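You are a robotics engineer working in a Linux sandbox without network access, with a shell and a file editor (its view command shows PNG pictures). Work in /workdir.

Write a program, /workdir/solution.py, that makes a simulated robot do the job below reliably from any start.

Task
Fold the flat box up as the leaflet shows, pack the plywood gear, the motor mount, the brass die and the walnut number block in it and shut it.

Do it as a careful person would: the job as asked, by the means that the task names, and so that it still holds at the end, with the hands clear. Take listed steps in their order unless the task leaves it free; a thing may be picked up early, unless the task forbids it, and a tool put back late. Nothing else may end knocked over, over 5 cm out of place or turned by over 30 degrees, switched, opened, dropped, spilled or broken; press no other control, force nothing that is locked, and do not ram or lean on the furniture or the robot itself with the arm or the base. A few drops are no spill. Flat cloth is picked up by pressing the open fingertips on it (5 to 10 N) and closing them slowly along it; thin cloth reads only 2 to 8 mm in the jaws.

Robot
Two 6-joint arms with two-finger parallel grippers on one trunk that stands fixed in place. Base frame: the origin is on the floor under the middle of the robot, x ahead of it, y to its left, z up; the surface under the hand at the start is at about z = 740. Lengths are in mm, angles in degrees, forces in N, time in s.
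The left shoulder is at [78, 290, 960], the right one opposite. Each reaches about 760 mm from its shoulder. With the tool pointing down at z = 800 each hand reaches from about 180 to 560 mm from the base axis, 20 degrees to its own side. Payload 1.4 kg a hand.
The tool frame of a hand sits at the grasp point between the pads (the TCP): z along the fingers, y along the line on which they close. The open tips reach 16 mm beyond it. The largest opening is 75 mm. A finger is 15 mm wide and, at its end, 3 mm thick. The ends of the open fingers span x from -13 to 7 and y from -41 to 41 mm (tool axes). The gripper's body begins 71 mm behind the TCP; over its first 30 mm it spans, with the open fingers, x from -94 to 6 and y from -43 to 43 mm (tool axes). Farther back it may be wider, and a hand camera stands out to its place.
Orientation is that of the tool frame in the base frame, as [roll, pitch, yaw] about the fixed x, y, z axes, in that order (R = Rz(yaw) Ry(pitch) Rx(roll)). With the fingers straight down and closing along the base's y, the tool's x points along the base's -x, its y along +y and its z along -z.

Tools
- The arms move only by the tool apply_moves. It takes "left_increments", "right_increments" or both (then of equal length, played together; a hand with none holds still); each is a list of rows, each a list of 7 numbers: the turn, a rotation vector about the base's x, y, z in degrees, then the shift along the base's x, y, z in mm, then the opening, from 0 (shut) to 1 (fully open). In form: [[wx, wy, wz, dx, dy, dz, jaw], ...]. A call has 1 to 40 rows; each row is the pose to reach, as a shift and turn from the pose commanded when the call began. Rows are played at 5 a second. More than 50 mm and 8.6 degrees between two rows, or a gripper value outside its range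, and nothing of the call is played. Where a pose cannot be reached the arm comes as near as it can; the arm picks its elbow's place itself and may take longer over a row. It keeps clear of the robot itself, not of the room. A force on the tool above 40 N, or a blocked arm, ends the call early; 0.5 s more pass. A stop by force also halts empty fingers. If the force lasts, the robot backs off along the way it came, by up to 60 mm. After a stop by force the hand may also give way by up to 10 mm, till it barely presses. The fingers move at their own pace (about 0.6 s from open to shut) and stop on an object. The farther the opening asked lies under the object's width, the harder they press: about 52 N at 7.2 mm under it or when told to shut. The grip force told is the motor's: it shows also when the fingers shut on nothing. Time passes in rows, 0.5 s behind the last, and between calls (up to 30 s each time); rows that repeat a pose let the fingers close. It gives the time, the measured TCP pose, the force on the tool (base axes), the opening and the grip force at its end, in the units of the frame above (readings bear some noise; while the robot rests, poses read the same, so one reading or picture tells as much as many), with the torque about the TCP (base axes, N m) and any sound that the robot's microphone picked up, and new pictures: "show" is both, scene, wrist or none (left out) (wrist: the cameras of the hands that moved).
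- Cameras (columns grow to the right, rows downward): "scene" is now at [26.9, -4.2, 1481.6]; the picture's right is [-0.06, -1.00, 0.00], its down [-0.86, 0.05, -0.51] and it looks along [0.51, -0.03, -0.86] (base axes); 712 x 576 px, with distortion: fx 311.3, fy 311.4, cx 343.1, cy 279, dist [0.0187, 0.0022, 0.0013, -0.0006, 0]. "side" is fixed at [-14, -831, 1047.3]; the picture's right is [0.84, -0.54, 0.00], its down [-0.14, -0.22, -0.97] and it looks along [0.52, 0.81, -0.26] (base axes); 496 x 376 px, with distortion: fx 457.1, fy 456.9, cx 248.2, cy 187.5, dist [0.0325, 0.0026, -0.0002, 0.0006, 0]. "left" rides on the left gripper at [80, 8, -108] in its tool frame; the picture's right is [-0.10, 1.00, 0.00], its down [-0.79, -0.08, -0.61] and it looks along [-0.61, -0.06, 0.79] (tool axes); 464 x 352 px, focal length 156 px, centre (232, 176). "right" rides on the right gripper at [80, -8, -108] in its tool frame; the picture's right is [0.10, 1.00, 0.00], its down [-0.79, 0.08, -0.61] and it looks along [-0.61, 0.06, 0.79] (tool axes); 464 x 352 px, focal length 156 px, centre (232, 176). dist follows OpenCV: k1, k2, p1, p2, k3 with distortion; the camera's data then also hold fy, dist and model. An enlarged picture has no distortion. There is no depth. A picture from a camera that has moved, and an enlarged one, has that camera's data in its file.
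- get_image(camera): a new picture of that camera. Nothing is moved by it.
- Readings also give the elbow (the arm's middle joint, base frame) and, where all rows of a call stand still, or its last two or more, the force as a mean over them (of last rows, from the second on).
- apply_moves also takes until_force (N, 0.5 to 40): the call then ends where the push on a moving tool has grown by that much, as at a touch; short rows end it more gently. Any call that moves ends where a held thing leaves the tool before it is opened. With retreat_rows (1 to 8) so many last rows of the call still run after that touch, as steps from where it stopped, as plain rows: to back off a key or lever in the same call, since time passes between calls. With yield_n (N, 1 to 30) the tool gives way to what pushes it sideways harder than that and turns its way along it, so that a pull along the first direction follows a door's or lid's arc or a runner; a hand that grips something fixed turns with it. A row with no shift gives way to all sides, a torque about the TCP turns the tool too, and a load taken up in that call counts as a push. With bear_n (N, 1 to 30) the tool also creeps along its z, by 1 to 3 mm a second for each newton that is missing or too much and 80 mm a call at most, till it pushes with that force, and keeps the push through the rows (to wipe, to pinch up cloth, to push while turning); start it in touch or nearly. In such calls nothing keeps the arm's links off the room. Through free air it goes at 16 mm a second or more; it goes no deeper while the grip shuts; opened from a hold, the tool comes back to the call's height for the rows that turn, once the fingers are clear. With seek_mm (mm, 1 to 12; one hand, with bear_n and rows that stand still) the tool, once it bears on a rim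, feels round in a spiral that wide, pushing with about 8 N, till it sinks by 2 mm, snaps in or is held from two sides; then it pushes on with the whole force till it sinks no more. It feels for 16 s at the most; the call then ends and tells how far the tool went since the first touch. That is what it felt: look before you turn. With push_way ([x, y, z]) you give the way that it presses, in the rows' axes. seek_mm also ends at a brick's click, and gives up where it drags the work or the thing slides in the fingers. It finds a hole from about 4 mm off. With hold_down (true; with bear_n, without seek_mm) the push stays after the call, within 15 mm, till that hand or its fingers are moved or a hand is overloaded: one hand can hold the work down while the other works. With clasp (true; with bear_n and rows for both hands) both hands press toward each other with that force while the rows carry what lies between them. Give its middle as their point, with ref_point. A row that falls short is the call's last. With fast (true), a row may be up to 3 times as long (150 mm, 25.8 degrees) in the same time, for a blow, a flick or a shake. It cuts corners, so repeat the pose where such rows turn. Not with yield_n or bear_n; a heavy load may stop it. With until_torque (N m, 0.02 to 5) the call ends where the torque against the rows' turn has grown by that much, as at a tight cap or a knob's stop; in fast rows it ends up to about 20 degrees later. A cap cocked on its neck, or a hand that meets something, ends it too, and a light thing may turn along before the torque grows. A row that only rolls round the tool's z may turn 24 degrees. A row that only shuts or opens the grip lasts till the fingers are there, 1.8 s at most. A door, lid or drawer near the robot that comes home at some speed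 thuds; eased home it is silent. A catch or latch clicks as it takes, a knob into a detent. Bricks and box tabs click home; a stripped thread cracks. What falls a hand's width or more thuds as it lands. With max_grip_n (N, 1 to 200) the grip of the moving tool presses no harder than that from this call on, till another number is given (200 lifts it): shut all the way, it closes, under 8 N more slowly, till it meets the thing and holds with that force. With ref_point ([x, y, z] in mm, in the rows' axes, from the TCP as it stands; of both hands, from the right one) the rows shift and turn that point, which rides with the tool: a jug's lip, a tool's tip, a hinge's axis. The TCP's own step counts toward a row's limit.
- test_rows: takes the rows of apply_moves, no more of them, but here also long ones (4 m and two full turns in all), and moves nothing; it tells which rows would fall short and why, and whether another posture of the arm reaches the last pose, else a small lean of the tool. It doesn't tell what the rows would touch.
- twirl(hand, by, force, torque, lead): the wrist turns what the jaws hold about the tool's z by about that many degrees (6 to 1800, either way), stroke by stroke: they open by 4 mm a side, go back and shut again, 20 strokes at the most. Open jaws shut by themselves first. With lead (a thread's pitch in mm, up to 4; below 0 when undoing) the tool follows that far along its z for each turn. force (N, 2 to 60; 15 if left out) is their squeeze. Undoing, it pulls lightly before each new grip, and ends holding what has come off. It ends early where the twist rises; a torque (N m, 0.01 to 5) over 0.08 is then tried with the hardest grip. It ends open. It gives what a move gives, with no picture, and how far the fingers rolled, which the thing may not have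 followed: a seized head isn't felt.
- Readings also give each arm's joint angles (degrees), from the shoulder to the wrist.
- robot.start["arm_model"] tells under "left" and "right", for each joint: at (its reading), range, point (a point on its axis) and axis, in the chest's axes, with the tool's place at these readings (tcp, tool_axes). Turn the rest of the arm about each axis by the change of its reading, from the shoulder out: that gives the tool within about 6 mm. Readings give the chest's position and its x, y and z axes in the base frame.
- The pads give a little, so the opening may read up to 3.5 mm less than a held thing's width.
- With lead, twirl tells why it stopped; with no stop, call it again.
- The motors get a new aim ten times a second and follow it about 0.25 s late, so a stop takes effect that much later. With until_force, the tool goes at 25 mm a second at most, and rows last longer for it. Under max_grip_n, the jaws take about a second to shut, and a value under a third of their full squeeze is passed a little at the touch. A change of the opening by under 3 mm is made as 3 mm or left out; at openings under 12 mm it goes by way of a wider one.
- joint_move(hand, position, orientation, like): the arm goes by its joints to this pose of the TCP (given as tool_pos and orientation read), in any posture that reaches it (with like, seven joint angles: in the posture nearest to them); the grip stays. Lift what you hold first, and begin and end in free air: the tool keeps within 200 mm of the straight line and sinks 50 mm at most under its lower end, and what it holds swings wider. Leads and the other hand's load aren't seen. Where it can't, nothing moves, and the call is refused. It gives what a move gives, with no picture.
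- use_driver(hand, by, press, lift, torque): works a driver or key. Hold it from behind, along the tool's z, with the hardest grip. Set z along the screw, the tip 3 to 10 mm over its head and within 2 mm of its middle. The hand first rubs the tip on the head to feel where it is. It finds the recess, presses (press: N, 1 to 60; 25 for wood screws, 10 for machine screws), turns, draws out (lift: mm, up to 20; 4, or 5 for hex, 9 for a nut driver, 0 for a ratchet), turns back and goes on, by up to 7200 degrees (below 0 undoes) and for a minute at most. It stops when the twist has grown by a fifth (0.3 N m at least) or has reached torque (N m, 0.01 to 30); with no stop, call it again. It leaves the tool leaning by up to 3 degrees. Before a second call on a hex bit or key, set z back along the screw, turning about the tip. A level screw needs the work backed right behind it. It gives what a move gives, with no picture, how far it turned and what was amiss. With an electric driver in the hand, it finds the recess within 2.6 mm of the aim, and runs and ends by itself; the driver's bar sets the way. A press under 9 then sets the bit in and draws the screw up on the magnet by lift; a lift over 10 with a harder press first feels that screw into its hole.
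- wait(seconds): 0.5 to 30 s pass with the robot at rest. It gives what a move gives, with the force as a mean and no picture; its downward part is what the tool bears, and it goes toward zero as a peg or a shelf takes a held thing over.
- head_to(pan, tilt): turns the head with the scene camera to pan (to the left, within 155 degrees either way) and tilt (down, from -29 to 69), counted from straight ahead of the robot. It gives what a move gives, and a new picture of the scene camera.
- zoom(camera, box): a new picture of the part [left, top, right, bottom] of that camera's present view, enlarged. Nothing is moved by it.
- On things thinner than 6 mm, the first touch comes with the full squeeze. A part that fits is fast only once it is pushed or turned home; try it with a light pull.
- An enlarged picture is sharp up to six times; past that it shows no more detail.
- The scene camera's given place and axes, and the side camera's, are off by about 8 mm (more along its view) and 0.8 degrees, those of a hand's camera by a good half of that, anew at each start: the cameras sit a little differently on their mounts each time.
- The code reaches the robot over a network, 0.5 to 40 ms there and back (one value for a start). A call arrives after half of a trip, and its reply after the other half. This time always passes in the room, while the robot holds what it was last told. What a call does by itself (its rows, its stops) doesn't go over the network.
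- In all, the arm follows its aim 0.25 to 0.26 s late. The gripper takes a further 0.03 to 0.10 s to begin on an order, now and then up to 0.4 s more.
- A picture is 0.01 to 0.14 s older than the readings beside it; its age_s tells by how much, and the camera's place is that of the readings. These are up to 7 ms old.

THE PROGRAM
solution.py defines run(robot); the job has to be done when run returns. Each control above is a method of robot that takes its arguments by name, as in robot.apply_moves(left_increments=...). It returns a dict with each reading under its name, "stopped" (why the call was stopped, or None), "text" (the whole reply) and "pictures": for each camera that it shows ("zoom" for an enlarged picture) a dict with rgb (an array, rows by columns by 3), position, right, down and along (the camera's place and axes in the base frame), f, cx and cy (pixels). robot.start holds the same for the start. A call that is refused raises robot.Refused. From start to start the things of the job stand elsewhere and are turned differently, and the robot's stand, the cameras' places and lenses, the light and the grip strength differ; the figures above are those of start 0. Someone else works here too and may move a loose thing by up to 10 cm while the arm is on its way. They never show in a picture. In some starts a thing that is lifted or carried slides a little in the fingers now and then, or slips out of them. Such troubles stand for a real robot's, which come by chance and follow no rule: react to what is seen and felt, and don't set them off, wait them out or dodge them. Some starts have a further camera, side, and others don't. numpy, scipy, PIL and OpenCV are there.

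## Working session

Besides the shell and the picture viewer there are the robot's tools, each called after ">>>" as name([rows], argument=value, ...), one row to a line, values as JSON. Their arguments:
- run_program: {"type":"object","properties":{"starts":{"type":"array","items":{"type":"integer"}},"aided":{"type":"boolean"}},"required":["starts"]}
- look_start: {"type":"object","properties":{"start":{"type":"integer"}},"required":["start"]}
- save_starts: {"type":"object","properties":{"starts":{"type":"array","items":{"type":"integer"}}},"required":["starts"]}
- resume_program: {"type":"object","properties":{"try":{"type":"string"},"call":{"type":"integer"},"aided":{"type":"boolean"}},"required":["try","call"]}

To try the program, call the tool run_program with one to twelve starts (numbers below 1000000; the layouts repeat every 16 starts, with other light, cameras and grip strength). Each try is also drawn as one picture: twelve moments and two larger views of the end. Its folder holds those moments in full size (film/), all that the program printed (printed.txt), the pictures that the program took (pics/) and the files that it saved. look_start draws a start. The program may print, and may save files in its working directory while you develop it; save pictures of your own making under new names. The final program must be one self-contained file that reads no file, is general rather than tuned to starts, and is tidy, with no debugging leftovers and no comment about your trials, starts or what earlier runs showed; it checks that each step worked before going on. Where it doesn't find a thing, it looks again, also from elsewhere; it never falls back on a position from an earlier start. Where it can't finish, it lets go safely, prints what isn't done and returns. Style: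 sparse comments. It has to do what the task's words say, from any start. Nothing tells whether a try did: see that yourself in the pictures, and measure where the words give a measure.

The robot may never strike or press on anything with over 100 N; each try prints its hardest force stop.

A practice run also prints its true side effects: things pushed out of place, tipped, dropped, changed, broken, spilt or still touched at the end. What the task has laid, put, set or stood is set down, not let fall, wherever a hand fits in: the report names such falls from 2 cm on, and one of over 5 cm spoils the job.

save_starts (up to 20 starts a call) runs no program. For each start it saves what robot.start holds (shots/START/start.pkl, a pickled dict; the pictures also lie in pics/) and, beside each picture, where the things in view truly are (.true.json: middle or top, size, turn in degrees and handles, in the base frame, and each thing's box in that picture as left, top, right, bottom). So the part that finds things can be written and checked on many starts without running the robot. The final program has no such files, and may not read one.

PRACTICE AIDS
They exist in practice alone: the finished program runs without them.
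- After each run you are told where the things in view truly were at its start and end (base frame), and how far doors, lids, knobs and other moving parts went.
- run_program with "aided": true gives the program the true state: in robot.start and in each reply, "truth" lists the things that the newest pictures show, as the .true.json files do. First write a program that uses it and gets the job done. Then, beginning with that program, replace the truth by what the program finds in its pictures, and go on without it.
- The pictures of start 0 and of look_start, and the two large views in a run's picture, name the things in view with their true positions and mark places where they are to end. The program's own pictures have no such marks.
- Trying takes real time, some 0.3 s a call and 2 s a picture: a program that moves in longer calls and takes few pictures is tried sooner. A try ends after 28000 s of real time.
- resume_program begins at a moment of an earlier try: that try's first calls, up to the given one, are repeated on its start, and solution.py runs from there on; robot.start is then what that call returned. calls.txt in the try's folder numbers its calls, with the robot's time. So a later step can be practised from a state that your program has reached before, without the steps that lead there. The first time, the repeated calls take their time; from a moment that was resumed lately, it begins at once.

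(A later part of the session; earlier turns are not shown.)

```bash
cd /workdir/dev; cat watch.py model.py
```

```text
SIDES, WINGS = ('side+', 'side-'), ('wing+', 'wing-')
FRONT_EARS, BACK_EARS = ('front_ear+', 'front_ear-'), ('back_ear+', 'back_ear-')
ROLL = 'front', 'top', 'inner'
GROUPS = [(name,) for name in SIDES] + [('back', 'lid'), ROLL] + [(name,) for name in FRONT_EARS + BACK_EARS + WINGS + ('flap',)]


def rolled(front, fold):
    top = np.minimum(fold, 22 + 0.35 * (fold - 22))
    return {'front': front, 'top': top, 'inner': fold - top}


def trial_angles(belief, group):
    """Angles to try for creases that are found together, and what speaks against each beforehand."""
    def round_about(names, least, step, most):
        middle, spread = sum(belief[name] for name in names), max(np.hypot(belief.spread(names[0]), belief.spread(names[-1])) / 1.4, 2)
        reach = max(3.5 * spread, least)
        values = middle + step * np.arange(-(reach // step), reach // step + 1)
        values = values[(values > min(middle, 0) - 7) & (values < max(most, middle + 1))]
        return values, np.minimum(((values - middle) / spread) ** 2 / 2, 4 if spread > 4 else 7)

    if len(group) == 1:
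        values, against = round_about(group, 130, 1.5, 125)
        return {group[0]: values}, against
    first, against_first = round_about(group[:1], 12, 2.5 if group == ROLL else 1.5, 97)
    second, against_second = round_about(group[1:], 12, 4 if group == ROLL else 2, 186 if group == ROLL else 97)
    first, second = (a.ravel() for a in np.meshgrid(first, second, indexing='ij'))
    return rolled(first, second) if group == ROLL else dict(zip(group, (first, second))), np.add.outer(against_first, against_second).ravel()


def view_stroke(angles, targets, seed, crease=None):
    """Poses from which a hand's camera sees points of the box's frame, and if asked, how a crease stands."""
    R, rng = leanings(55, 700, seed)[0], np.random.default_rng(seed)
    distance = rng.uniform(190, 430, (len(R), 1))
    eyes = targets[rng.integers(len(targets), size=len(R))] - R @ ry(-14)[:, 2] * distance
    T = poses_of(R, eyes - R @ CAMERA_IN_TOOL['left'][:3, 3])
    cost = (distance[:, 0] - 190) / 50
    if crease:
        poses, names = panel_poses(np.eye(4), angles), [crease, 'inner'] if crease in ROLL else [crease]
        points, along = rim_points(poses, names)
        moved = rim_points(panel_poses(np.eye(4), {**angles, crease: angles[crease] + 1}), names)[0] - points
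        rays = points - eyes[:, None]
        shown = nearest_card(poses, eyes, points + 0 * rays) > 0.97
        gain = (shown * np.abs((np.cross(rays, along) * moved).sum(-1)) / (rays * rays).sum(-1)).sum(1)
        cost = 16 * (1 - gain / (gain.max() + 1e-9))
    stroke = Stroke(T[:, None], 0, shapes_of(angles, [{}]), cost=cost)
    keep = (card_gap(stroke.T[:, 0, :3, 3], panel_poses(np.eye(4), angles)) > 50) & (stroke.T[:, 0, 2, 3] > 90)
    stroke.T, stroke.slack, stroke.cost = stroke.T[keep], stroke.slack[keep], stroke.cost[keep]
    return stroke


class Watcher(Mover):
    """Keeps track of the box, the parts and the room."""

    def __init__(self, robot):
        super().__init__(robot)
        self.views, self.glances, self.wanted, self.last_seen = [], 0, tuple(PARTS), {}
        self.wide = self.view('scene', robot.start['pictures']['scene'])

    def part_pose(self, name):
        return self.room.blocks[name][0]

    def set_part(self, name, T):
        T = pose(self.belief.box()[:3, :3], T[:3, 3]) if name in ROUND else T
        self.room.blocks[name] = T, PARTS[name] * (-0.5, -0.5, 0), PARTS[name] * (0.5, 0.5, 1)
        self.last_seen[name] = T[:3, 3]

    def close_up(self, points):
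        """The scene camera's picture, enlarged round these points."""
        px = self.wide.project(points)
        middle = np.clip((px.min(0) + px.max(0)) / 2, 0, self.wide.size)
        half = np.array(self.wide.size) * np.clip((np.ptp(px, axis=0) / self.wide.size).max() * 0.58, 1 / 12, 0.5)
        middle = np.clip(middle, half, self.wide.size - half)
        return self.zoomed('scene', np.r_[middle - half, middle + half])

    def fit(self, view, reaches=(10, 6, 4, 3)):
        """Updates the belief with a picture, unless the two can't be brought to agree."""
        belief = self.belief
        before = belief.x.copy(), belief.P.copy()
        belief.observe(view, belief.sure(), reaches)
        said = rim_evidence(view, belief.panels(), belief.sure())
        if (said == -1).sum() < 12 + 0.45 * (said > 0.3).sum():
            return True
        belief.x, belief.P = before
        view.T = belief.camera(view, belief[view.name])
        return False

    def locate(self):
        """Finds the box anywhere on the table."""
        belief = self.belief
        before = belief.x.copy(), belief.P.copy()
        self.wide.T = belief.camera(self.wide, belief['scene'])
        place, match = find_box(self.wide, belief.angles(), belief['box'][:2])
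        belief.put_box(place, 15, 4)
        if match > 0.4 and self.fit(self.wide):
            self.views = []
            return True
        belief.x, belief.P = before
        return False

    def look(self, *cameras):
        for name in cameras:
            view = self.close_up(rim_points(self.belief.panels(), PANELS)[0][0]) if name == 'scene' else self.picture(name)
            self.belief.loosen(0.5, 0.1)
            if not self.fit(view, (14, 8, 4, 3)):
                self.wide = self.picture('scene')
                self.locate()
                view.T = self.belief.camera(view, self.belief[name])
                self.fit(view)
            self.views = self.views[-4:] + [view]
        for group in GROUPS:
            self.gauge(group)

    def gauge(self, group):
        """Tries angles for these creases on the pictures taken since the box was last touched."""
        belief = self.belief
        vague = [name for name in belief.vague() if name not in group]
        if hangs_from(group[0], vague):
            return
        names = [name for name in PANELS if hangs_from(name, group) and not hangs_from(name, vague)]
        trials, against = trial_angles(belief, group)
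        poses = panel_poses(belief.box(), {**belief.angles(), **trials})
        score = sum(rim_evidence(view, poses, names).sum(1) for view in self.views) - against
        best, points = score.argmax(), rim_points(poses, names)[0]
        others = np.linalg.norm(points - points[best], axis=-1).max(1) > 7
        clear = score[best] - score[others].max() > 5
        if set(group) & set(belief.vague()) or clear and others[against.argmin()] and score[against < 1.2].max() < 0.8 * score[best]:
            for name in group:
                if clear:
                    belief.expect(name, trials[name][best], 2.5)
                belief.guess[name] = trials[name][best]
            if clear:
                for view in self.views:
                    belief.observe(view, names, (3, 3))

    def disturb(self, changes={}, shift=3):
        """The box has been touched; changes gives the expected angle and spread of the creases worked on."""
        belief, self.views = self.belief, []
        belief.loosen(shift, shift / 3)
        for name in CREASES:
            if name in changes:
                belief.expect(name, *changes[name])
            elif abs(belief[name]) > 4 or PANELS[name][0] in changes:
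                belief.expect(name, belief[name], max(belief.spread(name), 2))

    def glance(self, targets, crease=None, sides=tuple(SIGN), used=()):
        """Brings a hand's camera to where it sees these points, by a short move or, to calibrate, in a posture unlike those used."""
        self.glances += 1
        ways = self.room.ways(view_stroke(self.belief.angles(), np.reshape(targets, (-1, 3)), self.glances, crease), self.belief.box(), sides, 60)

        def merit(way):
            move = np.abs((way.q[0] - self.arms[way.side].q) * (1.2, 1.2, 1, 0.8, 0.8, 0.7)).max()
            novelty = min([np.linalg.norm((way.q[0] - q) * (2, 1, 1, 1, 1.3, 0.6)) for q in used], default=0)
            return way.score - move / 14 + min(novelty, 100) / 4 - 4 * (arms_gap(self.balls(OTHER[way.side]), way.balls).min() < 30)

        for way in sorted(ways, key=merit, reverse=True)[:8]:
            if arms_gap(self.balls(OTHER[way.side]), way.balls).min() >= 30 or self.park(OTHER[way.side], way.balls):
                if self.try_go(way.side, way.q[0], 0):
                    return way.side

    def measure(self, side):
        """Looks until it is known how every crease stands, or takes the best guess."""
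        belief = self.belief
        self.look(side, 'scene')
        for turn in range(9):
            vague = [group for group in GROUPS if set(group) & set(belief.vague())]
            if not vague:
                return
            crease = 'inner' if vague[0] == ROLL else vague[0][-1]
            angles = {**belief.angles(), **{name: belief.guess.get(name, belief[name]) for name in vague[0]}}
            side = self.glance(rim_points(panel_poses(np.eye(4), angles), [crease])[0][0].mean(0), crease)
            if side:
                self.look(side)
            if turn % 3 == 2 and set(vague[0]) & set(belief.vague()):
                self.settle_for(vague[0])
        self.settle_for(belief.vague())

    def settle_for(self, names):
        for name in names:
            self.belief.expect(name, self.belief.guess.get(name, self.belief[name]), 3.9)

    def calibrate(self, side, count):
        """Pictures of the box from many postures tell how the arm and its camera truly stand."""
        spots = np.array([(u, v, 0) for u in (-200, -100, 0, 80, 150) for v in (-70, 0, 70)])
        spots, used = spots[apply(self.belief.box(), spots)[:, 0] > 230], []
        for _ in range(count):
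            if self.glance(spots, sides=[side], used=used):
                used.append(self.arms[side].q)
                first = self.belief.P[self.belief.parts[side], self.belief.parts[side]].diagonal()[3] > 3
                self.fit(self.picture(side), (24, 14, 8, 4, 3) if first else (16, 8, 4, 3))

    def map_room(self, views):
        for view in views:
            view.T = self.belief.camera(view, self.belief['scene'])
        self.room.table, self.room.blocks = find_table(views)
        leaflet, shown = find_leaflet(views, self.room.table)
        if shown > 0.1:
            self.room.blocks['leaflet'] = leaflet
        for view in views[::-1]:
            self.map_things(view)

    def map_things(self, view):
        """Notes the loose things that have gone from their places and those that have come into view."""
        blocks = self.room.blocks
        for name, block in list(blocks.items()):
            if block[2][2] < 40 and name != 'leaflet' and is_gone(view, block):
                del blocks[name]
        for name in self.wanted:
            if name not in blocks:
                self.spot(name, view, (500, 0), 600, 0.75)
        known = [apply(T, outline(name)) for name, T in self.belief.panels().items()]
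        for block in find_things(view, self.room.table, known + [top_of(blocks[name]) for name in ['leaflet', *PARTS] if name in blocks]):
            near = [name for name in blocks if name.startswith('thing') and block_gap(apply(inv(blocks[name][0]), block[0][:3, 3]), *blocks[name][1:]) < 10]
            if not near or block[2][:2].prod() > blocks[near[0]][2][:2].prod():
                blocks[near[0] if near else 'thing %d' % (self.glances + len(blocks) * 1000)] = block

    def check_things(self):
        self.wide = self.picture('scene')
        self.map_things(self.wide)

    def spot(self, name, view, near, span, least=0.7):
        """Looks for a part in a picture, on the table or on the card."""
        T, match = find_part(view, name, near, span)
        if match < least or self.room.inset(T[:3, 3]) < 0:
            return False
        if card_gap(T[:3, 3], self.belief.panels()) < 3:
            T = find_part(view, name, T[:3, 3], 8, TABLE_Z + CARD)[0]
        self.set_part(name, T)
        return True

    def survey(self):
        """Finds everything and calibrates the arms, with looks past each arm in turn."""
        self.belief.put_box((350, 0, 0), 30, 5)
        if not self.locate():
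            raise Trouble('the flat box is not to be seen')
        views = [self.wide]
        self.map_room(views)
        for side in ('right', 'left'):
            self.fit(self.view(side, self.robot.start['pictures'][side]), (24, 14, 8, 4, 3))
        for side in ('left', 'right'):
            self.park(side, parks=PARKS[::-1])
        for side in (None, 'right', 'left'):
            if side:
                self.park(OTHER[side], parks=PARKS[::-1])
                self.calibrate(side, 9)
            self.wide = self.picture('scene')
            self.fit(self.wide)
            self.look('scene')
            views.append(self.wide)
            self.map_room(views)


TABLE_Z = 740.0
CARD = 2.8
FLOOR_Z = TABLE_Z + CARD / 2


def mirrored(half):
    return half + [(u, -v) for u, v in half[::-1]]


def make_panels():
    """name: (parent, point on the crease, outward direction, outline), on the flat blank."""
    panels = {
        'base': (None, None, None, mirrored([(81.5, 86.5), (-81.5, 86.5)])),
        'front': ('base', (81.5, 0), (1, 0), mirrored([(132.5, 87.7), (88, 87.7), (81.5, 86.5)])),
        'top': ('front', (132.5, 0), (1, 0), mirrored([(139.5, 83.4), (132.5, 83.4)])),
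        'inner': ('top', (139.5, 0), (1, 0), mirrored(
            [(187.7, 30), (190.8, 32), (190.8, 63), (187.7, 65), (187.7, 80.5), (139.5, 83.2)])),
        'back': ('base', (-81.5, 0), (-1, 0), mirrored([(-81.5, 86.3), (-132.7, 86.3)])),
        'lid': ('back', (-132.7, 0), (-1, 0), mirrored([(-132.7, 82.5), (-285.7, 82.5)])),
        'flap': ('lid', (-285.7, 0), (-1, 0), mirrored([(-285.7, 77), (-328, 65.7)])),
    }
    ear = [(78.5, 89.6), (137, 89.6), (137, 125.3), (117, 135.2), (78.5, 135.2)]
    wing = [(-139, 82.4), (-140.5, 90), (-146, 100), (-157, 109.5), (-171, 118.3), (-185.3, 125),
            (-261.7, 125), (-278.5, 82.4)]
    for s, tag in ((1, '+'), (-1, '-')):
        panels['side' + tag] = ('base', (0, 86.5 * s), (0, s), [
            (78.5, 86.5 * s), (78.5, 137 * s), (-78.5, 137 * s), (-78.5, 86.5 * s)])
        for e, name in ((1, 'front_ear'), (-1, 'back_ear')):
            panels[name + tag] = ('side' + tag, (78.5 * e, 0), (e, 0), [(u * e, v * s) for u, v in ear])
        panels['wing' + tag] = ('lid', (0, 82.4 * s), (0, s), [(u, v * s) for u, v in wing])
    return panels


PANELS = make_panels()


CREASES = [name for name in PANELS if name != 'base']
# On the flat blank: x along the crease, y outward over its panel.
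CREASE_FRAMES = {name: pose(np.c_[np.cross(vec(*out, 0), UP), vec(*out, 0), UP], (*point, 0))
                 for name, (parent, point, out, _) in PANELS.items() if parent}


def panel_poses(box, angles):
    """Each panel's pose; an angle may be an array."""
    poses = {'base': box}
    for name, frame in CREASE_FRAMES.items():
        poses[name] = poses[PANELS[name][0]]
        if np.any(angles.get(name, 0)):
            poses[name] = poses[name] @ frame @ poses_of(turns(0, angles[name]), 0) @ inv(frame)
    return poses


def hangs_from(name, others):
    return name in others or name != 'base' and hangs_from(PANELS[name][0], others)


def box_pose(x, y, heading):
    return pose(rz(heading), (x, y, FLOOR_Z))


def outline(name, z=0.0):
    flat = np.array(PANELS[name][3], float)
    return np.c_[flat, np.full(len(flat), z)]


def outline_samples(step=6.0):
    """Points along every panel's rim, with the rim's direction."""
    samples = {}
    for name in PANELS:
        corners, points, along = outline(name), [], []
        for a, b in zip(corners, np.roll(corners, -1, 0)):
            n = int(np.linalg.norm(b - a) / step)
            points += [a + (b - a) * (i + 0.5) / n for i in range(n)]
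            along += [unit(b - a)] * n
        samples[name] = np.array(points), np.array(along)
    return samples


RIMS = outline_samples()
BLANK_CORNER, BLANK = vec(-332, -141), np.zeros((527, 282), np.uint8)
for number, panel_name in enumerate(PANELS, 1):
    cv2.fillPoly(BLANK, [np.int32((outline(panel_name)[:, 1::-1] - BLANK_CORNER[::-1] - 0.5) * 16)], number, shift=4)


def nearest_card(poses, eye, points):
    """How far along the rays from the eye through these points the first card lies; 1 is at the point."""
    depth = np.full(points.shape[:-1], np.inf)
    for number, T in enumerate(poses.values(), 1):
        start = seen_from(T, eye[..., None, :])
        ray = seen_from(T, points) - start
        t = -start[..., 2] / (ray[..., 2] + 1e-9)
        cell = np.clip(start[..., :2] + t[..., None] * ray[..., :2] - BLANK_CORNER, 0, np.array(BLANK.shape) - 1).astype(int)
        depth = np.where((BLANK[cell[..., 0], cell[..., 1]] == number) & (t > 0), np.minimum(t, depth), depth)
    return depth
```

```bash
cd /workdir/dev; cat dry.py; cat lg.py; cat dev.py hooks.py r_all.py edit.py; cat e3.py
```

```text
"""Dry run of the planning with a kinematic stand-in for the robot."""
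from lib import *
import sys, traceback
exec(open('/workdir/dev/main.py').read())
class Fake:
    Refused=KeyError
    def __init__(s,i):
        s.start=start(i); s.T={a:measured_pose(s.start,a) for a in SIGN}; s.w={a:75. for a in SIGN}; s.t=0; s.calls=0; s.hold=None
    def reply(s):
        r={'stopped':None,'text':'click click' if 0 else ''}
        for a in SIGN:
            q=many_ik(a,s.T[a]); r[a+'_joint angles']=np.insert(q,2,0); r[a+'_gripper_width']=s.w[a]
        return r
    def apply_moves(s,**k):
        s.calls+=1; n=0
        for a in SIGN:
            rows=k.get(a+'_increments')
            if rows: r=np.array(rows[-1]); s.T[a]=pose(rot(r[:3])@s.T[a][:3,:3],s.T[a][:3,3]+r[3:6]); s.w[a]=max(75*r[6],s.hold or 0); n=len(rows)
        s.t+=n/5+0.5
        return s.reply()
    def joint_move(s,**k): return s.reply()
    def wait(s,seconds): s.t+=seconds
Arm.expected_lag=lambda self,q,way:np.zeros(6); Arm.learn=lambda *a:None
class Dry(Packer):
    def look(s,*c): s.robot.t+=0.3
    def picture(s,n): return None
    def check_things(s): pass
    def spot(s,name,*a):
        if name not in s.room.blocks: s.set_part(name,s.moved)
        return True
    def fit(s,*a): return True
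    def measure(s,side): s.settle_for(s.belief.vague())
    def take(s,steps):
        t=time.time(); before=Counter(s.tries); ok=super().take(steps); st=list(s.tries-before)
        if VERB or not ok: print('  ',st or ('none of',steps),'%.0fs'%(time.time()-t),round(s.robot.t),flush=True)
        return ok
    def plan(s,c,box):
        s.lastplan=super().plan(c,box); return s.lastplan
    def attempt(s,action,changes,way,*more):
        if action.__name__=='carry': s.notes.append('CARRY%s%.0f(%.0f,%.0f,%.0f)'%(way.side[0].upper(),way.score,*more[0][:2,3],np.degrees(np.arctan2(more[0][1,0],more[0][0,0]))))
        else: s.notes.append('%s%s%.0f'%(action.__name__[:2],way.side[0].upper(),s.lastplan[0]))
        if action.__name__=='prise':
            n=list(changes)[-1]; changes={'top':(20,5)} if n=='inner' else {n:(35,5)}
        super().attempt(action,changes,way,*more)
    def withdraw(s):
        e=sys.exc_info()[1]
        if e: print('   MISHAP',e,[f.name for f in traceback.extract_tb(e.__traceback__)][1:],flush=True)
        super().withdraw()
    def transfer(s,name,way,put,packing):
        s.robot.hold=put.opening[-1]-11; a=s.part_pose(name)[:2,3]
        try: super().transfer(name,way,put,packing)
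        finally: s.robot.hold=None
        if not packing: s.notes.append('%s%s%.0f>(%.0f,%.0f)'%(name.split()[-1],way.side[0].upper(),way.score,*s.part_pose(name)[:2,3]))
        else: s.notes.append('pk%s%.0f/%.0f'%(way.side[0].upper(),way.score,put.score))
    def drag(s,name,way):
        T=s.belief.box()@way.T; s.moved=lifted(s.part_pose(name),0.8*(T[4]-T[3])[:3,3]); super().drag(name,way); s.notes.append('dr%s%.0f'%(way.side[0].upper(),way.score))
    def seek(s):
        for n in PARTS:
            if n not in s.room.blocks: s.set_part(n,pose(p=s.last_seen[n]))
    def best_places(s,*a):
        t=time.time(); r=super().best_places(*a); print('   places %.0fs'%(time.time()-t),[(round(a),len(p)) for a,b,p,c in r[:4]],flush=True); return r
def setup(i):
    w=Dry(Fake(i)); w.notes=[]; tr=truth(i); b=w.belief; b.x[:56]=0
    b.put_box((*tr['flat box']['centre'][:2],tr['flat box']['yaw']-90),0.1,0.1)
    b.observe(w.wide,PANELS,(20,10,6,4,3)); w.wanted=(); w.map_room([w.wide]); w.wanted=tuple(PARTS)
    for n in list(w.room.blocks):
        if n.startswith('thing') and w.room.blocks[n][0][1,3]>-350: del w.room.blocks[n]
    known={0:(640,270,40),6:(610,230,60),13:(640,230,50),11:(330,470,0)}
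    for n,t in tr.items():
        if n in PARTS: w.set_part(n,pose(rz(t['yaw']*(PARTS[n][0]!=PARTS[n][1])),(*t['centre'][:2],TABLE_Z)))
    c=tr.get('carriage')
    if c: c=(*c['centre'][:2],c['yaw'])
    else:
        th=[t for t in find_things(w.wide,w.room.table,[]) if max(t[2][:2])>40 and t[0][1,3]>0 and w.wide.sample(w.wide.hue,w.wide.project(apply(t[0],[(14,0,28),(0,14,28)]))).max()>0.12]
        c=(*th[0][0][:2,3],np.degrees(np.arctan2(th[0][0][1,0],th[0][0][0,0]))+90*(th[0][2][1]>th[0][2][0])) if th else known.get(i)
    if c: w.room.blocks['thing']=pose(rz(c[2]),(*c[:2],TABLE_Z)),vec(-52,-22,0),vec(52,22,32)
    return w
VERB=0
if __name__=='__main__':
    VERB='v' in sys.argv
    for i in [int(a) for a in sys.argv[1:] if a.isdigit()]:
        t0=time.time(); w=setup(i); print('==',i,w.belief['box'].round(),flush=True)
        try:
            for side in ('left','right'): assert w.park(side,parks=PARKS[::-1])
            w.fold_up(); w.pack(); w.close(); w.leave()
        except Trouble as e: print('   TROUBLE',e)
        except Exception: print(traceback.format_exc()[-600:])
        print('  ',' '.join(w.notes)); print('   robot %.0f s, %d calls, cpu %.0f s'%(w.robot.t,w.robot.calls,time.time()-t0),flush=True)
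"""lg.py run_start [from_call [to_call]]: compact log"""
import sys,glob,re
def show(d,a=0,b=9999):
    t=open(glob.glob(f'/workdir/runs/{d}*')[0]+'/log.txt').read(); out=[]; call=0
    for l in t.split('\n'):
        m=re.match(r'\[(\d+) t(\d+) w(\d+)\] (.*)',l)
        if m: call=int(m[1]); l='\n%s t%s %s'%(m[1],m[2],m[4])
        elif l.startswith(('TROUBLE','end','Trace')): l='\n'+l
        else: l=' '+l.strip()
        if 'SAVED' in l or re.match(r' s\d+$',l) or not a<=call<=b: continue
        l=re.sub(r"[(),']+"," ",l) if l.startswith('\n') else l
        l=re.sub(r"\(the readings.*?\[","[",l).replace('right','R').replace('left','L').replace(' tilt 0','').replace('walnut number ','').replace('plywood ','').replace('motor ','').replace('brass ','').replace('spot ','@').replace('box ','').replace('stopped in row','stop r').replace('the force on the tool passed its limit at','')
        out.append(re.sub(' +',' ',l)[:260])
    print(''.join(out))
if __name__=='__main__': show(sys.argv[1],*map(int,sys.argv[2:]))


_REC = open('rec.pkl', 'wb')


def record(*a):
    pickle.dump(a, _REC); _REC.flush()


class Logged(Packer):
    limit = 1e9

    def view(self, name, picture):
        view = super().view(name, picture)
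        view.call = self.robot.calls
        record('view', view.call, name, getattr(view, 'q', None), getattr(view, 'lag', None), self.robot.angles(), self.robot.box(),
               {n: t for n, t in self.robot.fresh.items() if not n.startswith('flat box ')})
        return view

    def send(self, rows, options):
        self.robot.before = {side: arm.command for side, arm in self.arms.items()}
        return super().send(rows, options)

    def fit(self, view, *a):
        record('fit', view.call, self.belief.x.copy(), np.float32(self.belief.P), dict(self.belief.guess))
        ok = super().fit(view, *a)
        if not ok:
            log('      fit refused', view.call, view.name)
        return ok

    def locate(self):
        ok = super().locate()
        log('      locate', ok, self.belief['box'], self.robot.box())
        return ok

    def status(self):
        b, true, told = self.belief, self.robot.angles(), self.__dict__.setdefault('told', {})
        out = []
        for n in CREASES:
            t = true.get(n, np.nan)
            if abs(b[n] - told.get(n, 0)) > 1.5 or abs(t - b[n]) > 3:
                out.append('%s %.0f/%.0f%s' % (brief(n), b[n], t, '!' * int(abs(t - b[n]) > 4) + '?' * int(b.spread(n) > 3.5)))
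                told[n] = b[n]
        t = self.robot.box()
        return 'box %.0f,%.0f,%.0f' % tuple(b['box']) + (' e%.0f,%.0f,%.1f' % tuple((b['box'] - t + 180) % 360 - 180) if t is not None else '') + ' | ' + ' '.join(out)

    def measure(self, side):
        save(self)
        call, n = self.robot.calls, self.glances
        super().measure(side)
        log('    m%d g%d' % (call, self.glances - n), self.status())

    def settle_for(self, names):
        if len(names): log('      settle for', names)
        super().settle_for(names)

    def plan(self, choices, box):
        found = super().plan(choices, box)
        self.score = found and found[0]
        return found

    def stamp(self, *a):
        log('[%d t%.0f w%.0f]' % (self.robot.calls, self.robot.t, time.time() - _T0), *a)
        if time.time() - _T0 > self.limit:
            raise SystemError('time')

    def take(self, steps):
        save(self)
        self.began, before = self.robot.calls, Counter(self.tries)
        self.steps = before
        ok = super().take(steps)
        if not ok: self.stamp('no way for', steps)
        return ok

    def attempt(self, action, changes, way, *more):
        what = list(self.tries - self.steps)[:1] if action.__name__ != 'carry' else ('carry', more[0][:2, 3], np.degrees(np.arctan2(more[0][1, 0], more[0][0, 0])).round())
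        self.stamp('s%d' % self.began, *what, way.side, '%.0f' % way.score, '%.0f' % self.score if self.score else '')
        super().attempt(action, changes, way, *more)

    def handle(self, action, name, way, *more):
        self.stamp(action.__name__, name, way.side, '%.0f' % way.score, *(['%.0f' % more[0].score, more[1]] if more else []))
        super().handle(action, name, way, *more)
        save(self)
        log('    s%d' % self.robot.calls)

    def withdraw(self):
        e = sys.exc_info()[1]
        if e: log('    MISHAP', str(e)[:150], [f.name for f in traceback.extract_tb(e.__traceback__)][1:])
        super().withdraw()

    def spot(self, name, view, near, span, *least):
        record('spot', view.call, name, view.T, near, span)
        ok = super().spot(name, view, near, span, *least)
        t = self.robot.truth.get(name)
        e = 'e%.0f,%.0f,%.0f tilt %s' % (*(self.part_pose(name)[:2, 3] - t['centre'][:2]), (rotvec(self.part_pose(name)[:3, :3])[2] - t['yaw'] + 90) % 180 - 90 if name not in ROUND else 0, t.get('tilt')) if t and ok else ''
        if not self.tries: return ok
        log('      spot', view.call, view.name, name.split()[-1], self.part_pose(name)[:2, 3].round() if ok else 'no', e)
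        return ok

    def best_places(self, *a):
        t = time.process_time()
        r = super().best_places(*a)
        log('    places %.0fs' % (time.process_time() - t), [(round(a), len(p)) for a, b, p, c in r[:4]])
        return r

    def relocate(self, step):
        save(self)
        self.began = self.robot.calls
        self.stamp('relocate', step)
        super().relocate(step)

    def survey(self):
        super().survey()
        self.stamp('surveyed', self.status(), ' '.join('%s %.0f,%.0f' % (n.split()[-1], *b[0][:2, 3]) for n, b in self.room.blocks.items() if not n.startswith('wall')))

    def pack(self):
        save(self)
        self.stamp('pack')
        super().pack()


def staged(worker, first=0, last=4):
    try:
        for stage in (worker.survey, worker.fold_up, worker.pack, worker.close)[first:last]:
            stage()
        worker.stamp('finished')
        print('finished')
    except (Trouble, worker.robot.Refused) as trouble:
        log('TROUBLE', trouble, [f.name for f in traceback.extract_tb(trouble.__traceback__)][1:])
        print('trouble', trouble)
    worker.leave()
    worker.picture('scene')
    log('end', worker.robot.t, {brief(n): round(a) for n, a in worker.robot.angles().items()})


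import pickle, os, time, sys, traceback
from PIL import Image
np.set_printoptions(precision=1, suppress=True, linewidth=200)
_OUT = open('log.txt', 'w')
_T0 = time.time()
SHORT = {'right side': 'side+', 'left side': 'side-', 'right front ear': 'front_ear+', 'left front ear': 'front_ear-',
         'right back ear': 'back_ear+', 'left back ear': 'back_ear-', 'front wall': 'front', 'wall top': 'top',
         'inner wall': 'inner', 'back wall': 'back', 'lid': 'lid', 'lid flap': 'flap', 'right lid wing': 'wing+',
         'left lid wing': 'wing-'}
brief = lambda n: n.replace('front_ear', 'fe').replace('back_ear', 'be').replace('side', 's').replace('wing', 'w')


def log(*a):
    print(*a, file=_OUT, flush=True)


class Spy:
    def __init__(self, robot, calls=0):
        self._r, self.start, self.Refused, self.calls, self.t = robot, robot.start, robot.Refused, calls, 0
        self.truth, self.age, self.before = {}, {}, None
        self.take(robot.start)

    def take(self, r):
        self.t = r.get('t') or self.t
        self.fresh = {t['name']: t for t in r.get('truth', [])}
        self.truth.update(self.fresh)
        self.age.update(dict.fromkeys(self.fresh, self.calls))
        for l in r['text'].split('\n'):
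            if not l.startswith(('t:', 'left_', 'right_', 'chest', 'head', 'taken', 'stops so', 'truth')) and 'joints allow' not in l and 'times;' not in l and 'left the tool' not in l:
                log('      >>', self.calls, re.sub(r'out of reach, approached as far as the arm can|\(the readings.*|\(1 is at the shoulder\)', '', l)[:200])

    def __getattr__(self, name):
        def call(**k):
            self.calls += 1
            r = getattr(self._r, name)(**k)
            record('call', self.calls, name, k, {a: b for a, b in r.items() if a not in ('pictures', 'truth')}, self.before)
            self.take(r)
            return r
        return call

    def angles(self):
        return {SHORT[n[9:]]: t['now'] for n, t in self.truth.items() if n[9:] in SHORT}

    def box(self):
        b = self.truth.get('flat box')
        return vec(*b['centre'][:2], b['yaw'] - 90) if b else None


def _state(o):
    if type(o).__name__ == 'View':
        return None
    if type(o).__name__ in globals() and hasattr(o, '__dict__') and type(o).__module__ == Spy.__module__:
        return ('obj', type(o).__name__, id(o), {k: _state(v) for k, v in o.__dict__.items() if k not in ('robot', 'reply', 'views')})
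    if type(o) is dict:
        return {k: _state(v) for k, v in o.items()}
    return o


def _unstate(o, seen):
    if isinstance(o, tuple) and len(o) == 4 and isinstance(o[0], str) and o[0] == 'obj':
        if o[2] not in seen:
            seen[o[2]] = object.__new__(globals()[o[1]])
            seen[o[2]].__dict__.update({k: _unstate(v, seen) for k, v in o[3].items()})
        return seen[o[2]]
    if type(o) is dict:
        return {k: _unstate(v, seen) for k, v in o.items()}
    return o


def save(rig):
    pickle.dump(_state(rig), open(f'state_{rig.robot.calls}.pkl', 'wb'))


def restore(robot):
    import base64, zlib
    rig = _unstate(pickle.loads(zlib.decompress(base64.b64decode(SAVED))), {})
    rig.robot, rig.reply, rig.views = Spy(robot, SAVED_CALL), robot.start, []
    rig.wide = rig.picture('scene')
    return rig


_SHOTS = [0]


def snap(rig, tag, point=(0, 0, 30), half=170, cams=('side', 'scene')):
    """Development close-ups of a point given in the box's frame."""
    X = apply(rig.belief.box(), point)
    for cam in cams:
        try:
            if cam in SIGN:
                p = rig.robot.get_image(camera=cam)['pictures'][cam]
            else:
                if cam not in rig.robot.start['pictures']:
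                    rig.robot.start['pictures'][cam] = rig.robot.get_image(camera=cam)['pictures'][cam]
                v = View(rig.robot.start['pictures'][cam])
                c = v.project(X); h = half * v.f[0] / apply(inv(v.T), X)[2]; k = v.size[1] / v.size[0]
                box = [max(0, c[0] - h), max(0, c[1] - h * k), min(v.size[0], c[0] + h), min(v.size[1], c[1] + h * k)]
                p = rig.robot.zoom(camera=cam, box=[int(b) for b in box])['pictures']['zoom']
        except rig.robot.Refused:
            continue
        im = cv2.resize(p['rgb'], (464, 360), interpolation=cv2.INTER_AREA)
        im = np.clip(im * (125.0 / im.mean()), 0, 255).astype(np.uint8)
        cv2.putText(im, tag, (4, 18), 0, 0.6, (255, 255, 0), 2)
        _SHOTS[0] += 1
        Image.fromarray(im).save(f'snap_{_SHOTS[0]:03d}.jpg', quality=90)
def run(robot):
    staged(Logged(Spy(robot)))
def sub(f,a,b,n=1):
    f='/workdir/dev/'+f
    s=open(f).read(); assert s.count(a)>=1,(f,a); open(f,'w').write(s.replace(a,b) if n==0 else s.replace(a,b,n))
def between_(f,a,b,new):
    f='/workdir/dev/'+f
    s=open(f).read(); i=s.index(a); j=s.index(b,i) if b else len(s); open(f,'w').write(s[:i]+new+s[j:])
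def trial(w, name, keep, press, mm, tag):
    box, T = w.belief.box(), w.part_pose(name)
    d = unit((arm_root('left') - T[:3, 3]) * (1, 1, 0)) if tag[0] != 'o' else -unit((arm_root('left') - T[:3, 3]) * (1, 1, 0))
    shift = box[:3, :3].T @ d * 20
    R = leanings(72, 8000, 4)[0]; R = R[keep(np.abs(R[:, 2]))]
    S = tip_poses(R, apply(inv(box) @ T, PARTS[name] * UP) - lowest_tip(R)[:, None] * UP - 0.25 * shift)
    end = lifted(S, shift)
    S = np.stack([lifted(S, 50 * UP), lifted(S, 5 * UP), S, S, S, end, end, end, lifted(end, 50 * UP)], 1)
    ways = w.room.ways(Stroke(S, 0, shapes_of(w.belief.angles(), [{}]), [0, 0, 0, press, press, press, press, 0, 0]), box, touched=(name,))
    if not ways: return log(tag, 'no way')
    way = ways[0]
    try:
        P = w.close_in(name, way) @ box @ way.T
        a = np.array(w.robot.truth[name]['centre'])
        w.follow(way.side, P[:5], 0, way.pushes[:5], mm=8); f1 = w.reply[way.side + '_contact_force']; z1 = apply(w.arms[way.side].tool(), TIP)
        w.follow(way.side, P[5:7], 0, way.pushes[5:7], mm=mm); f2 = w.reply[way.side + '_contact_force']; z2 = apply(w.arms[way.side].tool(), TIP)
        w.follow(way.side, P[7:], 0, way.pushes[7:], mm=8)
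        w.spot(name, w.picture(way.side), w.part_pose(name)[:3, 3], 40, 0.6)
        log(tag, way.side, 'zc', np.round(P[0][2, :3], 2).tolist(), 'F', f1, f2, 'tip', z1, z2 - z1, 'moved', np.array(w.robot.truth[name]['centre']) - a)
    except Mishap as e:
        w.withdraw()


def run(robot):
    w = restore(robot); n = 'walnut number block'
    trial(w, n, lambda z: (z[:, 0] < 0.25) & (np.abs(z[:, 2] - 0.68) < 0.05), 6, 3, 'roll48 slow')
    trial(w, n, lambda z: (z[:, 1] < 0.12) & (z[:, 2] < 0.85), 6, 3, 'pitch slow')
    trial(w, n, lambda z: (z[:, 0] < 0.3) & (z[:, 2] < 0.5), 6, 3, 'roll62 slow')
    trial(w, n, lambda z: (z[:, 1] < 0.12) & (z[:, 2] < 0.85), 6, 3, 'out pitch')
    trial(w, n, lambda z: (z[:, 0] < 0.25) & (np.abs(z[:, 2] - 0.68) < 0.05), 3, 3, 'roll48 3N')
    trial(w, n, lambda z: (z[:, 0] < 0.25) & (np.abs(z[:, 2] - 0.68) < 0.05), 10, 3, 'roll48 10N')
    trial(w, n, lambda z: (z[:, 1] < 0.12) & (z[:, 2] < 0.85), 3, 8, 'pitch 3N fast')
```

```bash
cd /workdir/dev; cat survey.py; grep -n "^def \|^class \|^[A-Z_]* *=" vision.py; python3 lg.py 063_start24 | cut -c1-330
```

```text
PARTS = {'plywood gear': vec(51, 51, 18), 'motor mount': vec(56, 40, 16), 'brass die': vec(34, 34, 16),
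         'walnut number block': vec(58, 36, 18)}
ROUND = 'plywood gear', 'brass die'
# Ranges of tint and hue.
PART_COLOURS = {'plywood gear': (0.3, 0.8, -0.045, 0.035), 'motor mount': (-0.18, 0.25, -0.05, 0.06),
                'brass die': (0.5, 1.6, 0.04, 0.2), 'walnut number block': (0.35, 1.1, -0.17, -0.045)}
LEAFLET, LEAFLET_SLOPE = vec(420, 335), 63


def find_table(views):
    """The table's top as a block, with x pointing away from the robot, and the walls at its other edges."""
    grid = plan_grid((450, 0), 1100, 5, TABLE_Z)
    px = views[-1].project(grid)
    table, inside = views[-1].sample(np.max([view.table for view in views], 0), px) > 0.5, views[-1].inside(px)
    labels = ndimage.label(ndimage.binary_opening(table, iterations=2))[0]
    table = (labels > 0) & (np.bincount(labels.ravel())[labels] > 200)
    rim = table & ~ndimage.binary_erosion(table)
    points, clear = grid[rim], ndimage.binary_erosion(inside, iterations=3)[rim]
    ways = turns(2, np.arange(0, 360, 0.5))[:, :, 0]
    reach = points @ ways.T
    ends = np.quantile(reach, 0.995, 0)
    support = (np.abs(reach[clear] - ends + 3) < 6).sum(0)
    sides = support.reshape(4, -1).sum(0).argmax() + 180 * np.arange(4)
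    sides = np.roll(sides, 2 - ends[sides].argmin())
    T = pose(rz(sides[0] / 2), (0, 0, TABLE_Z))
    walls = {'wall %d' % k: (pose(rz(i / 2), ways[i] * (ends[i] + 150 * (support[i] < 20))), vec(0, -2000, 0), vec(500, 2000, 2500))
             for k, i in enumerate(sides) if k != 2}
    return (T, np.r_[-ends[sides[2:]], -500], np.r_[ends[sides[:2]], 500]), walls


def find_leaflet(views, table):
    """The leaflet leans away from the robot. Gives it as a block, and the share of its outline that shows."""
    view = views[-1]
    blue = np.max([v.table for v in views], 0)
    bright = np.median(view.light[view.table > 0.5]) * 1.2
    paper = np.max([between(v.tint, -0.05, 0.3, 0.06) * (v.light > bright) for v in views], 0) * (1 - blue)
    half = LEAFLET[0] / 2
    rim = np.array([(x, 0, 0, -1) for x in np.linspace(-half, half, 22)[1:-1]]
                   + [(s * half, y, s, 0) for s in (-1, 1) for y in np.arange(10, 160, 20)])

    def scores(places, heading, off):
        R = rz(heading - 90) @ rx(LEAFLET_SLOPE)
        inner, outer = (view.project(places[..., None, :] + (rim[:, :2] + k * rim[:, 2:]) @ R[:, :2].T) for k in (-off, off))
        return (view.sample(paper, inner) * (0.1 + view.sample(blue, outer)) - view.sample(blue, inner)).mean(-1)

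    best = 0, np.degrees(np.arctan2(table[0][1, 0], table[0][0, 0])), 600, -100
    for span, cell, turn in ((500, 12, 25), (15, 3, 5)):
        grid, middle, best = plan_grid(best[2:], span, cell, TABLE_Z).reshape(-1, 3), best[1], (-np.inf,)
        for heading in middle + np.linspace(-turn, turn, 11):
            score = scores(grid, heading, cell + 3)
            best = max(best, (score.max(), heading, *grid[score.argmax(), :2]))
    T = pose(rz(best[1] - 90) @ rx(LEAFLET_SLOPE), (*best[2:], TABLE_Z))
    return (T, vec(-half, 0, -150), vec(half, LEAFLET[1], 0)), best[0]


def find_things(view, table, known):
    """Low blocks round the small, coloured things on the table, apart from the outlines that are known."""
    mask = np.zeros(view.size[::-1], np.uint8)
    for corners in known:
        view.fill(mask, corners, 1)
    grid = plan_grid((450, 0), 900, 3, TABLE_Z)
    px = view.project(grid)
    coloured = (np.abs(view.tint) > 0.25) | (view.hue > 0.1)
    other = view.sample(coloured * (1 - view.table), px) > 0.5
    other &= (block_gap(apply(inv(table[0]), grid), *table[1:]) < -10) & ~ndimage.binary_dilation(view.sample(mask, px), iterations=5)
    labels = ndimage.label(ndimage.binary_opening(ndimage.binary_fill_holes(other), iterations=3))[0]
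    things = []
    for number, window in enumerate(ndimage.find_objects(labels), 1):
        centre, size, turn = cv2.minAreaRect(np.float32(grid[window][labels[window] == number][:, :2]))
        if max(size) < 190:
            things.append((pose(rz(turn), (*centre, TABLE_Z)), -vec(*size, 0) / 2, vec(*size, 64) / 2))
    return things


def top_of(block):
    T, low, high = block
    return apply(T, [(x, y, high[2]) for x, y in (low[:2], (high[0], low[1]), high[:2], (low[0], high[1]))])


def is_gone(view, block):
    """Whether the bare table shows where something lay."""
    T, low, high = block
    points = plan_grid((0, 0), 0.6 * high[:2], 3, high[2] / 2).reshape(-1, 3)
    return view.sample(view.table, view.project(apply(T, points))).mean() > 0.6


def part_face(name, points):
    """How much of its colour a part's top face has at these points of its own plane."""
    x, y = np.abs(points[..., 0]), np.abs(points[..., 1])
    radius, half = np.hypot(x, y), PARTS[name] / 2
    if name == 'plywood gear':
        depth = np.minimum(22.4 + 3.2 * np.clip(2 * np.cos(16 * np.arctan2(y, x)), -1, 1) - radius, radius - 4)
    elif name == 'brass die':
        depth = half[0] - radius
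    else:
        depth = np.minimum(half[0] - x, half[1] - y)
        depth = np.minimum(depth, radius - 11 if name == 'motor mount' else np.maximum(np.maximum(x - 20, y - 5), 0.2))
    return np.clip(depth / 2 + 0.5, 0, 1)


def find_part(view, name, centre, span, floor=TABLE_Z):
    """The pose of a part's underside within span of a place, and how well it matches (1 at best)."""
    size, colours = PARTS[name], PART_COLOURS[name]
    like = between(view.tint, *colours[:2], 0.1) * between(view.hue, *colours[2:], 0.025)
    best = 0, 0, *centre[:2]
    step = {'plywood gear': 4.5, 'brass die': 180}.get(name, 12)
    yaws, lean = np.arange(0, 22 if name == 'plywood gear' else 180, step), np.zeros(2)
    for span, cell in ((span, 2), (6, 1)):
        patch = plan_grid((0, 0), np.hypot(*size[:2]) / 2 + 3, cell, 0)
        grid = plan_grid(best[2:], span + patch.max(), cell, floor + size[2])
        px = view.project(grid)
        light = view.sample(view.light, px) + 1
        image = view.sample(like, px) * light / cv2.dilate(cv2.blur(light, (5, 5)), np.ones((24 // cell,) * 2, np.uint8))
        best = (-np.inf,)
        for yaw in yaws:
            top, *sides = (part_face(name, (patch - np.r_[k * lean, 0]) @ rz(yaw)) for k in (0, 0.3, 0.6, 0.9))
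            template = np.float32(np.maximum(top, 0.4 * np.max(sides, 0)))
            score = cv2.matchTemplate(image, template, cv2.TM_CCOEFF_NORMED)
            score *= np.clip(cv2.matchTemplate(image, template, cv2.TM_CCORR) / template.sum() / 0.4, 0, 1)
            i, j = np.unravel_index(score.argmax(), score.shape)
            best = max(best, (score[i, j], yaw, *grid[i + len(patch) // 2, j + len(patch) // 2, :2]))
        ray = view.T[:3, 3] - (*best[2:], floor + size[2])
        yaws, lean = best[1] + np.linspace(-0.7, 0.7, 9) * step, ray[:2] / (ray[2] + size[2]) * size[2]
    return pose(rz(best[1]), (*best[2:], floor)), best[0]
6:def log_tint(rgb):
10:def log_green(rgb):
14:def between(values, low, high, soft):
18:def colour_gains(name, picture):
36:def plan_grid(centre, half, cell, z):
41:class View:
99:def match_rims(view, poses, reach, names):
140:def rim_errors(view, T, poses, found):
147:def nudge(x):
151:def rim_points(poses, names):
159:def rim_evidence(view, poses, names):
189:def find_box(view, angles, near):
 locate True [241.1 79.1 97.2] [ 261. 62. -262.]
46 t102 surveyed 256 64 98 e-5 2 -0.4 | leaflet 570 113 gear 338 377 mount 546 525 die 353 568 block 529 393 8018 246 487 9018 428 -527
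47 t102 s46 prise side- L 16 16 m52 g0 254,64,98 e-6,3,-0.4 | s- 6/9
55 t123 s54 prise side- L 16 16 m60 g0 252,63,98 e-6,2,-0.3 | s- 24/26
63 t138 s62 prise side- L 16 16 m68 g0 251,62,98 e-6,2,-0.3 | s- 38/39
71 t153 s70 bend side- L 16 8 m76 g0 247,59,98 e-6,2,0.0 | s- 71/71
79 t176 no way for [ prise side+ ]
79 t176 relocate prise side+  places 29s [(191, 18), (191, 18), (190, 18), (189, 18)]
80 t176 s79 carry [380. -60.] 86.0 R 13 27 m86 g0 386,-61,86 e-6,2,0.0 |
89 t227 s88 prise side+ R 8 8 m94 g0 384,-62,86 e-7,2,-0.0 | s+ 18/20
97 t242 s96 prise side+ R 8 8 m102 g0 383,-62,86 e-6,2,-0.0 | s+ 36/36
105 t256 s104 bend side+ R 14 6 m110 g0 385,-63,85 e-7,2,0.2 | s+ 72/72
113 t278 s112 prise top L 7 -1 m119 g0 384,-61,86 e-6,2,0.0 | top 4/1 inner 1/8!
122 t296 s121 prise top L 7 -1 m127 g0 383,-63,86 e-7,1,-0.6 | top 10/0! inner 1/14!
130 t309 s129 prise top L 7 -1 m135 g0 382,-64,87 e-7,1,-0.2 | front 2/-0 top 13/1! inner 1/20!
138 t322 s137 straighten side+ R 16 16 m142 g0 380,-64,87 e-6,1,-0.5 | top 14/1! inner 3/20!
145 t335 s144 straighten side+ R 16 16 m148 g0 379,-64,86 e-6,2,0.2 | top 15/1! inner 4/20!
151 t342 s150 straighten side- R 12 12 m154 g0 378,-59,86 e-7,2,-0.5 | front 0/0 top 15/1! inner 5/20!
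157 t351 s156 straighten side- R 12 12 m160 g0 377,-57,87 e-7,2,-0.3 | top 15/1! inner 5/20!
163 t359 s162 straighten side- R 14 14 m166 g0 375,-56,87 e-7,2,-0.1 | top 15/1! inner 5/20!
169 t367 s168 straighten side+ R 18 18 m172 g0 373,-55,87 e-7,1,0.1 | top 15/1! inner 5/20!
175 t376 s174 sweep back_ear+ R 14 30 m185 g0 374,-55,87 e-6,2,0.1 | top 15/1! inner 6/20! s+ 67/66 be+ 87/86
188 t410 s187 bend side+ R 11 3 fit refused 195 R locate True [408.2 -56. 87.2] [414. -57. 87.] m194 g0 408,-56,87 e-6,1,0.2 | top 15/1! inner 6/20! s+ 72/72
198 t439 s197 sweep back_ear- R 14 30 m208 g0 408,-56,87 e-6,1,-0.7 | top 15/1! inner 6/20! s- 67/66 be- 88/85
211 t477 s210 bend side- R 5 5 m217 g0 409,-51,88 e-6,1,0.0 | top 15/1! inner 6/20! s- 72/72 be- 88/85
220 t506 s219 sweep front_ear+ L 15 31 m229 g0 409,-51,88 e-6,1,0.0 | top 15/1! inner 6/20! s+ 68/67 fe+ 86/85
232 t539 s231 straighten side+ R 18 18 m236 g0 410,-52,88 e-6,1,0.3 | top 15/1! inner 6/20! s+ 73/72
239 t552 s238 sweep front_ear- L 11 17 m248 g0 410,-52,88 e-6,1,-0.7 | top 15/1! inner 6/20! s- 63/64 fe- 84/84 be- 87/85
251 t591 s250 bend side- R 2 2 >> 254 stop r 23 (R hand): 41 N MISHAP stop r 23 (R hand): 41 N ['bend', 'follow', 'play', 'send', 'send'] fit refused 257 R locate True [358. -59. 90.3] [ 364. -60. -269.] m256 g0 358,-59,90 e-6,1,-0.7 | top 14/1! inner 6/20! s- 69/70
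260 t609 s259 straighten side+ L 21 21 m266 g0 362,-61,90 e-6,1,-0.6 | top 15/1! inner 6/20!
269 t633 s268 straighten side- R 15 15 m272 g0 360,-60,91 e-6,0,-0.5 | top 14/1! inner 6/20! s- 72/72
275 t647 s274 straighten side- R 16 16 m278 g0 360,-59,90 e-6,1,0.2 | top 14/1! inner 6/20!
281 t658 no way for [ roll front ]
281 t658 relocate roll front  places 24s [(116, 10), (116, 10), (115, 10), (112, 10)]
282 t658 s281 carry [380. -60.] 80.0 L 16 27 m287 g0 381,-60,81 e-5,1,-0.3 | top 14/1! inner 6/20!
290 t698 s289 roll front L 10 14 MISHAP the front wall does not roll over ['roll'] m330 g0 378,-64,80 e-6,-0,0.1 | front 64/67 top 27/5! inner 10/40!
333 t759 s332 roll front L 12 14 MISHAP the front wall does not roll over ['roll'] m372 g0 377,-67,80 e-6,0,-0.0 | front 56/59 top 30/6! inner 18/48!
375 t827 s374 roll front L 12 13 MISHAP the front wall does not roll over ['roll'] m417 g1 378,-67,80 e-6,1,-0.1 | front 52/55 top 35/6! inner 28/56!
422 t910 s421 roll front L 16 21 MISHAP the front wall does not roll over ['roll'] m451 g1 375,-69,79 e-6,0,-0.3 | top 38/6! inner 32/56! be+ 87/84
456 t981 s455 roll front L 20 26 fit refused 461 L locate True [373.7 -68.2 78.5] [379. -69. 79.] MISHAP the is not as it was ['roll', 'pin', 'arrive'] m464 g0 374,-68,79 e-6,2,-0.4 | front 55/55 top 37/6! inner 28/56! be+ 87/83
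467 t1011 s466 roll front L 16 24 MISHAP the front wall does not roll over ['roll'] m499 g0 374,-70,78 e-6,1,-0.6 | front 52/55 top 32/6! inner 21/56! be+ 87/83!
502 t1065 s501 roll front L 15 13 MISHAP the front wall does not roll over ['roll'] m528 g1 373,-71,78 e-7,0,-0.7 | front 52/55 top 36/6! inner 30/57! be+ 87/83!
533 t1125 s532 roll front L 23 26 fit refused 538 L locate True [373.8 -70.2 78.3] [379. -71. 79.] fit refused 538 L MISHAP the front wall does not roll over ['roll'] m566 g1 374,-70,78 e-6,-0,0.1 | front 51/55 top 36/6! inner 32/57! be+ 87/83
TROUBLE the front does not come R [ fold_up take take ]
end 1211.4 { back : 0 s- : 72 s+ : 72 inner : 57 be- : 84 be+ : 83 front : 55 top : 6 fe- : 84 lid : 0 fe+ : 85 w- : 0 flap : 0 w+ : 0} 
```

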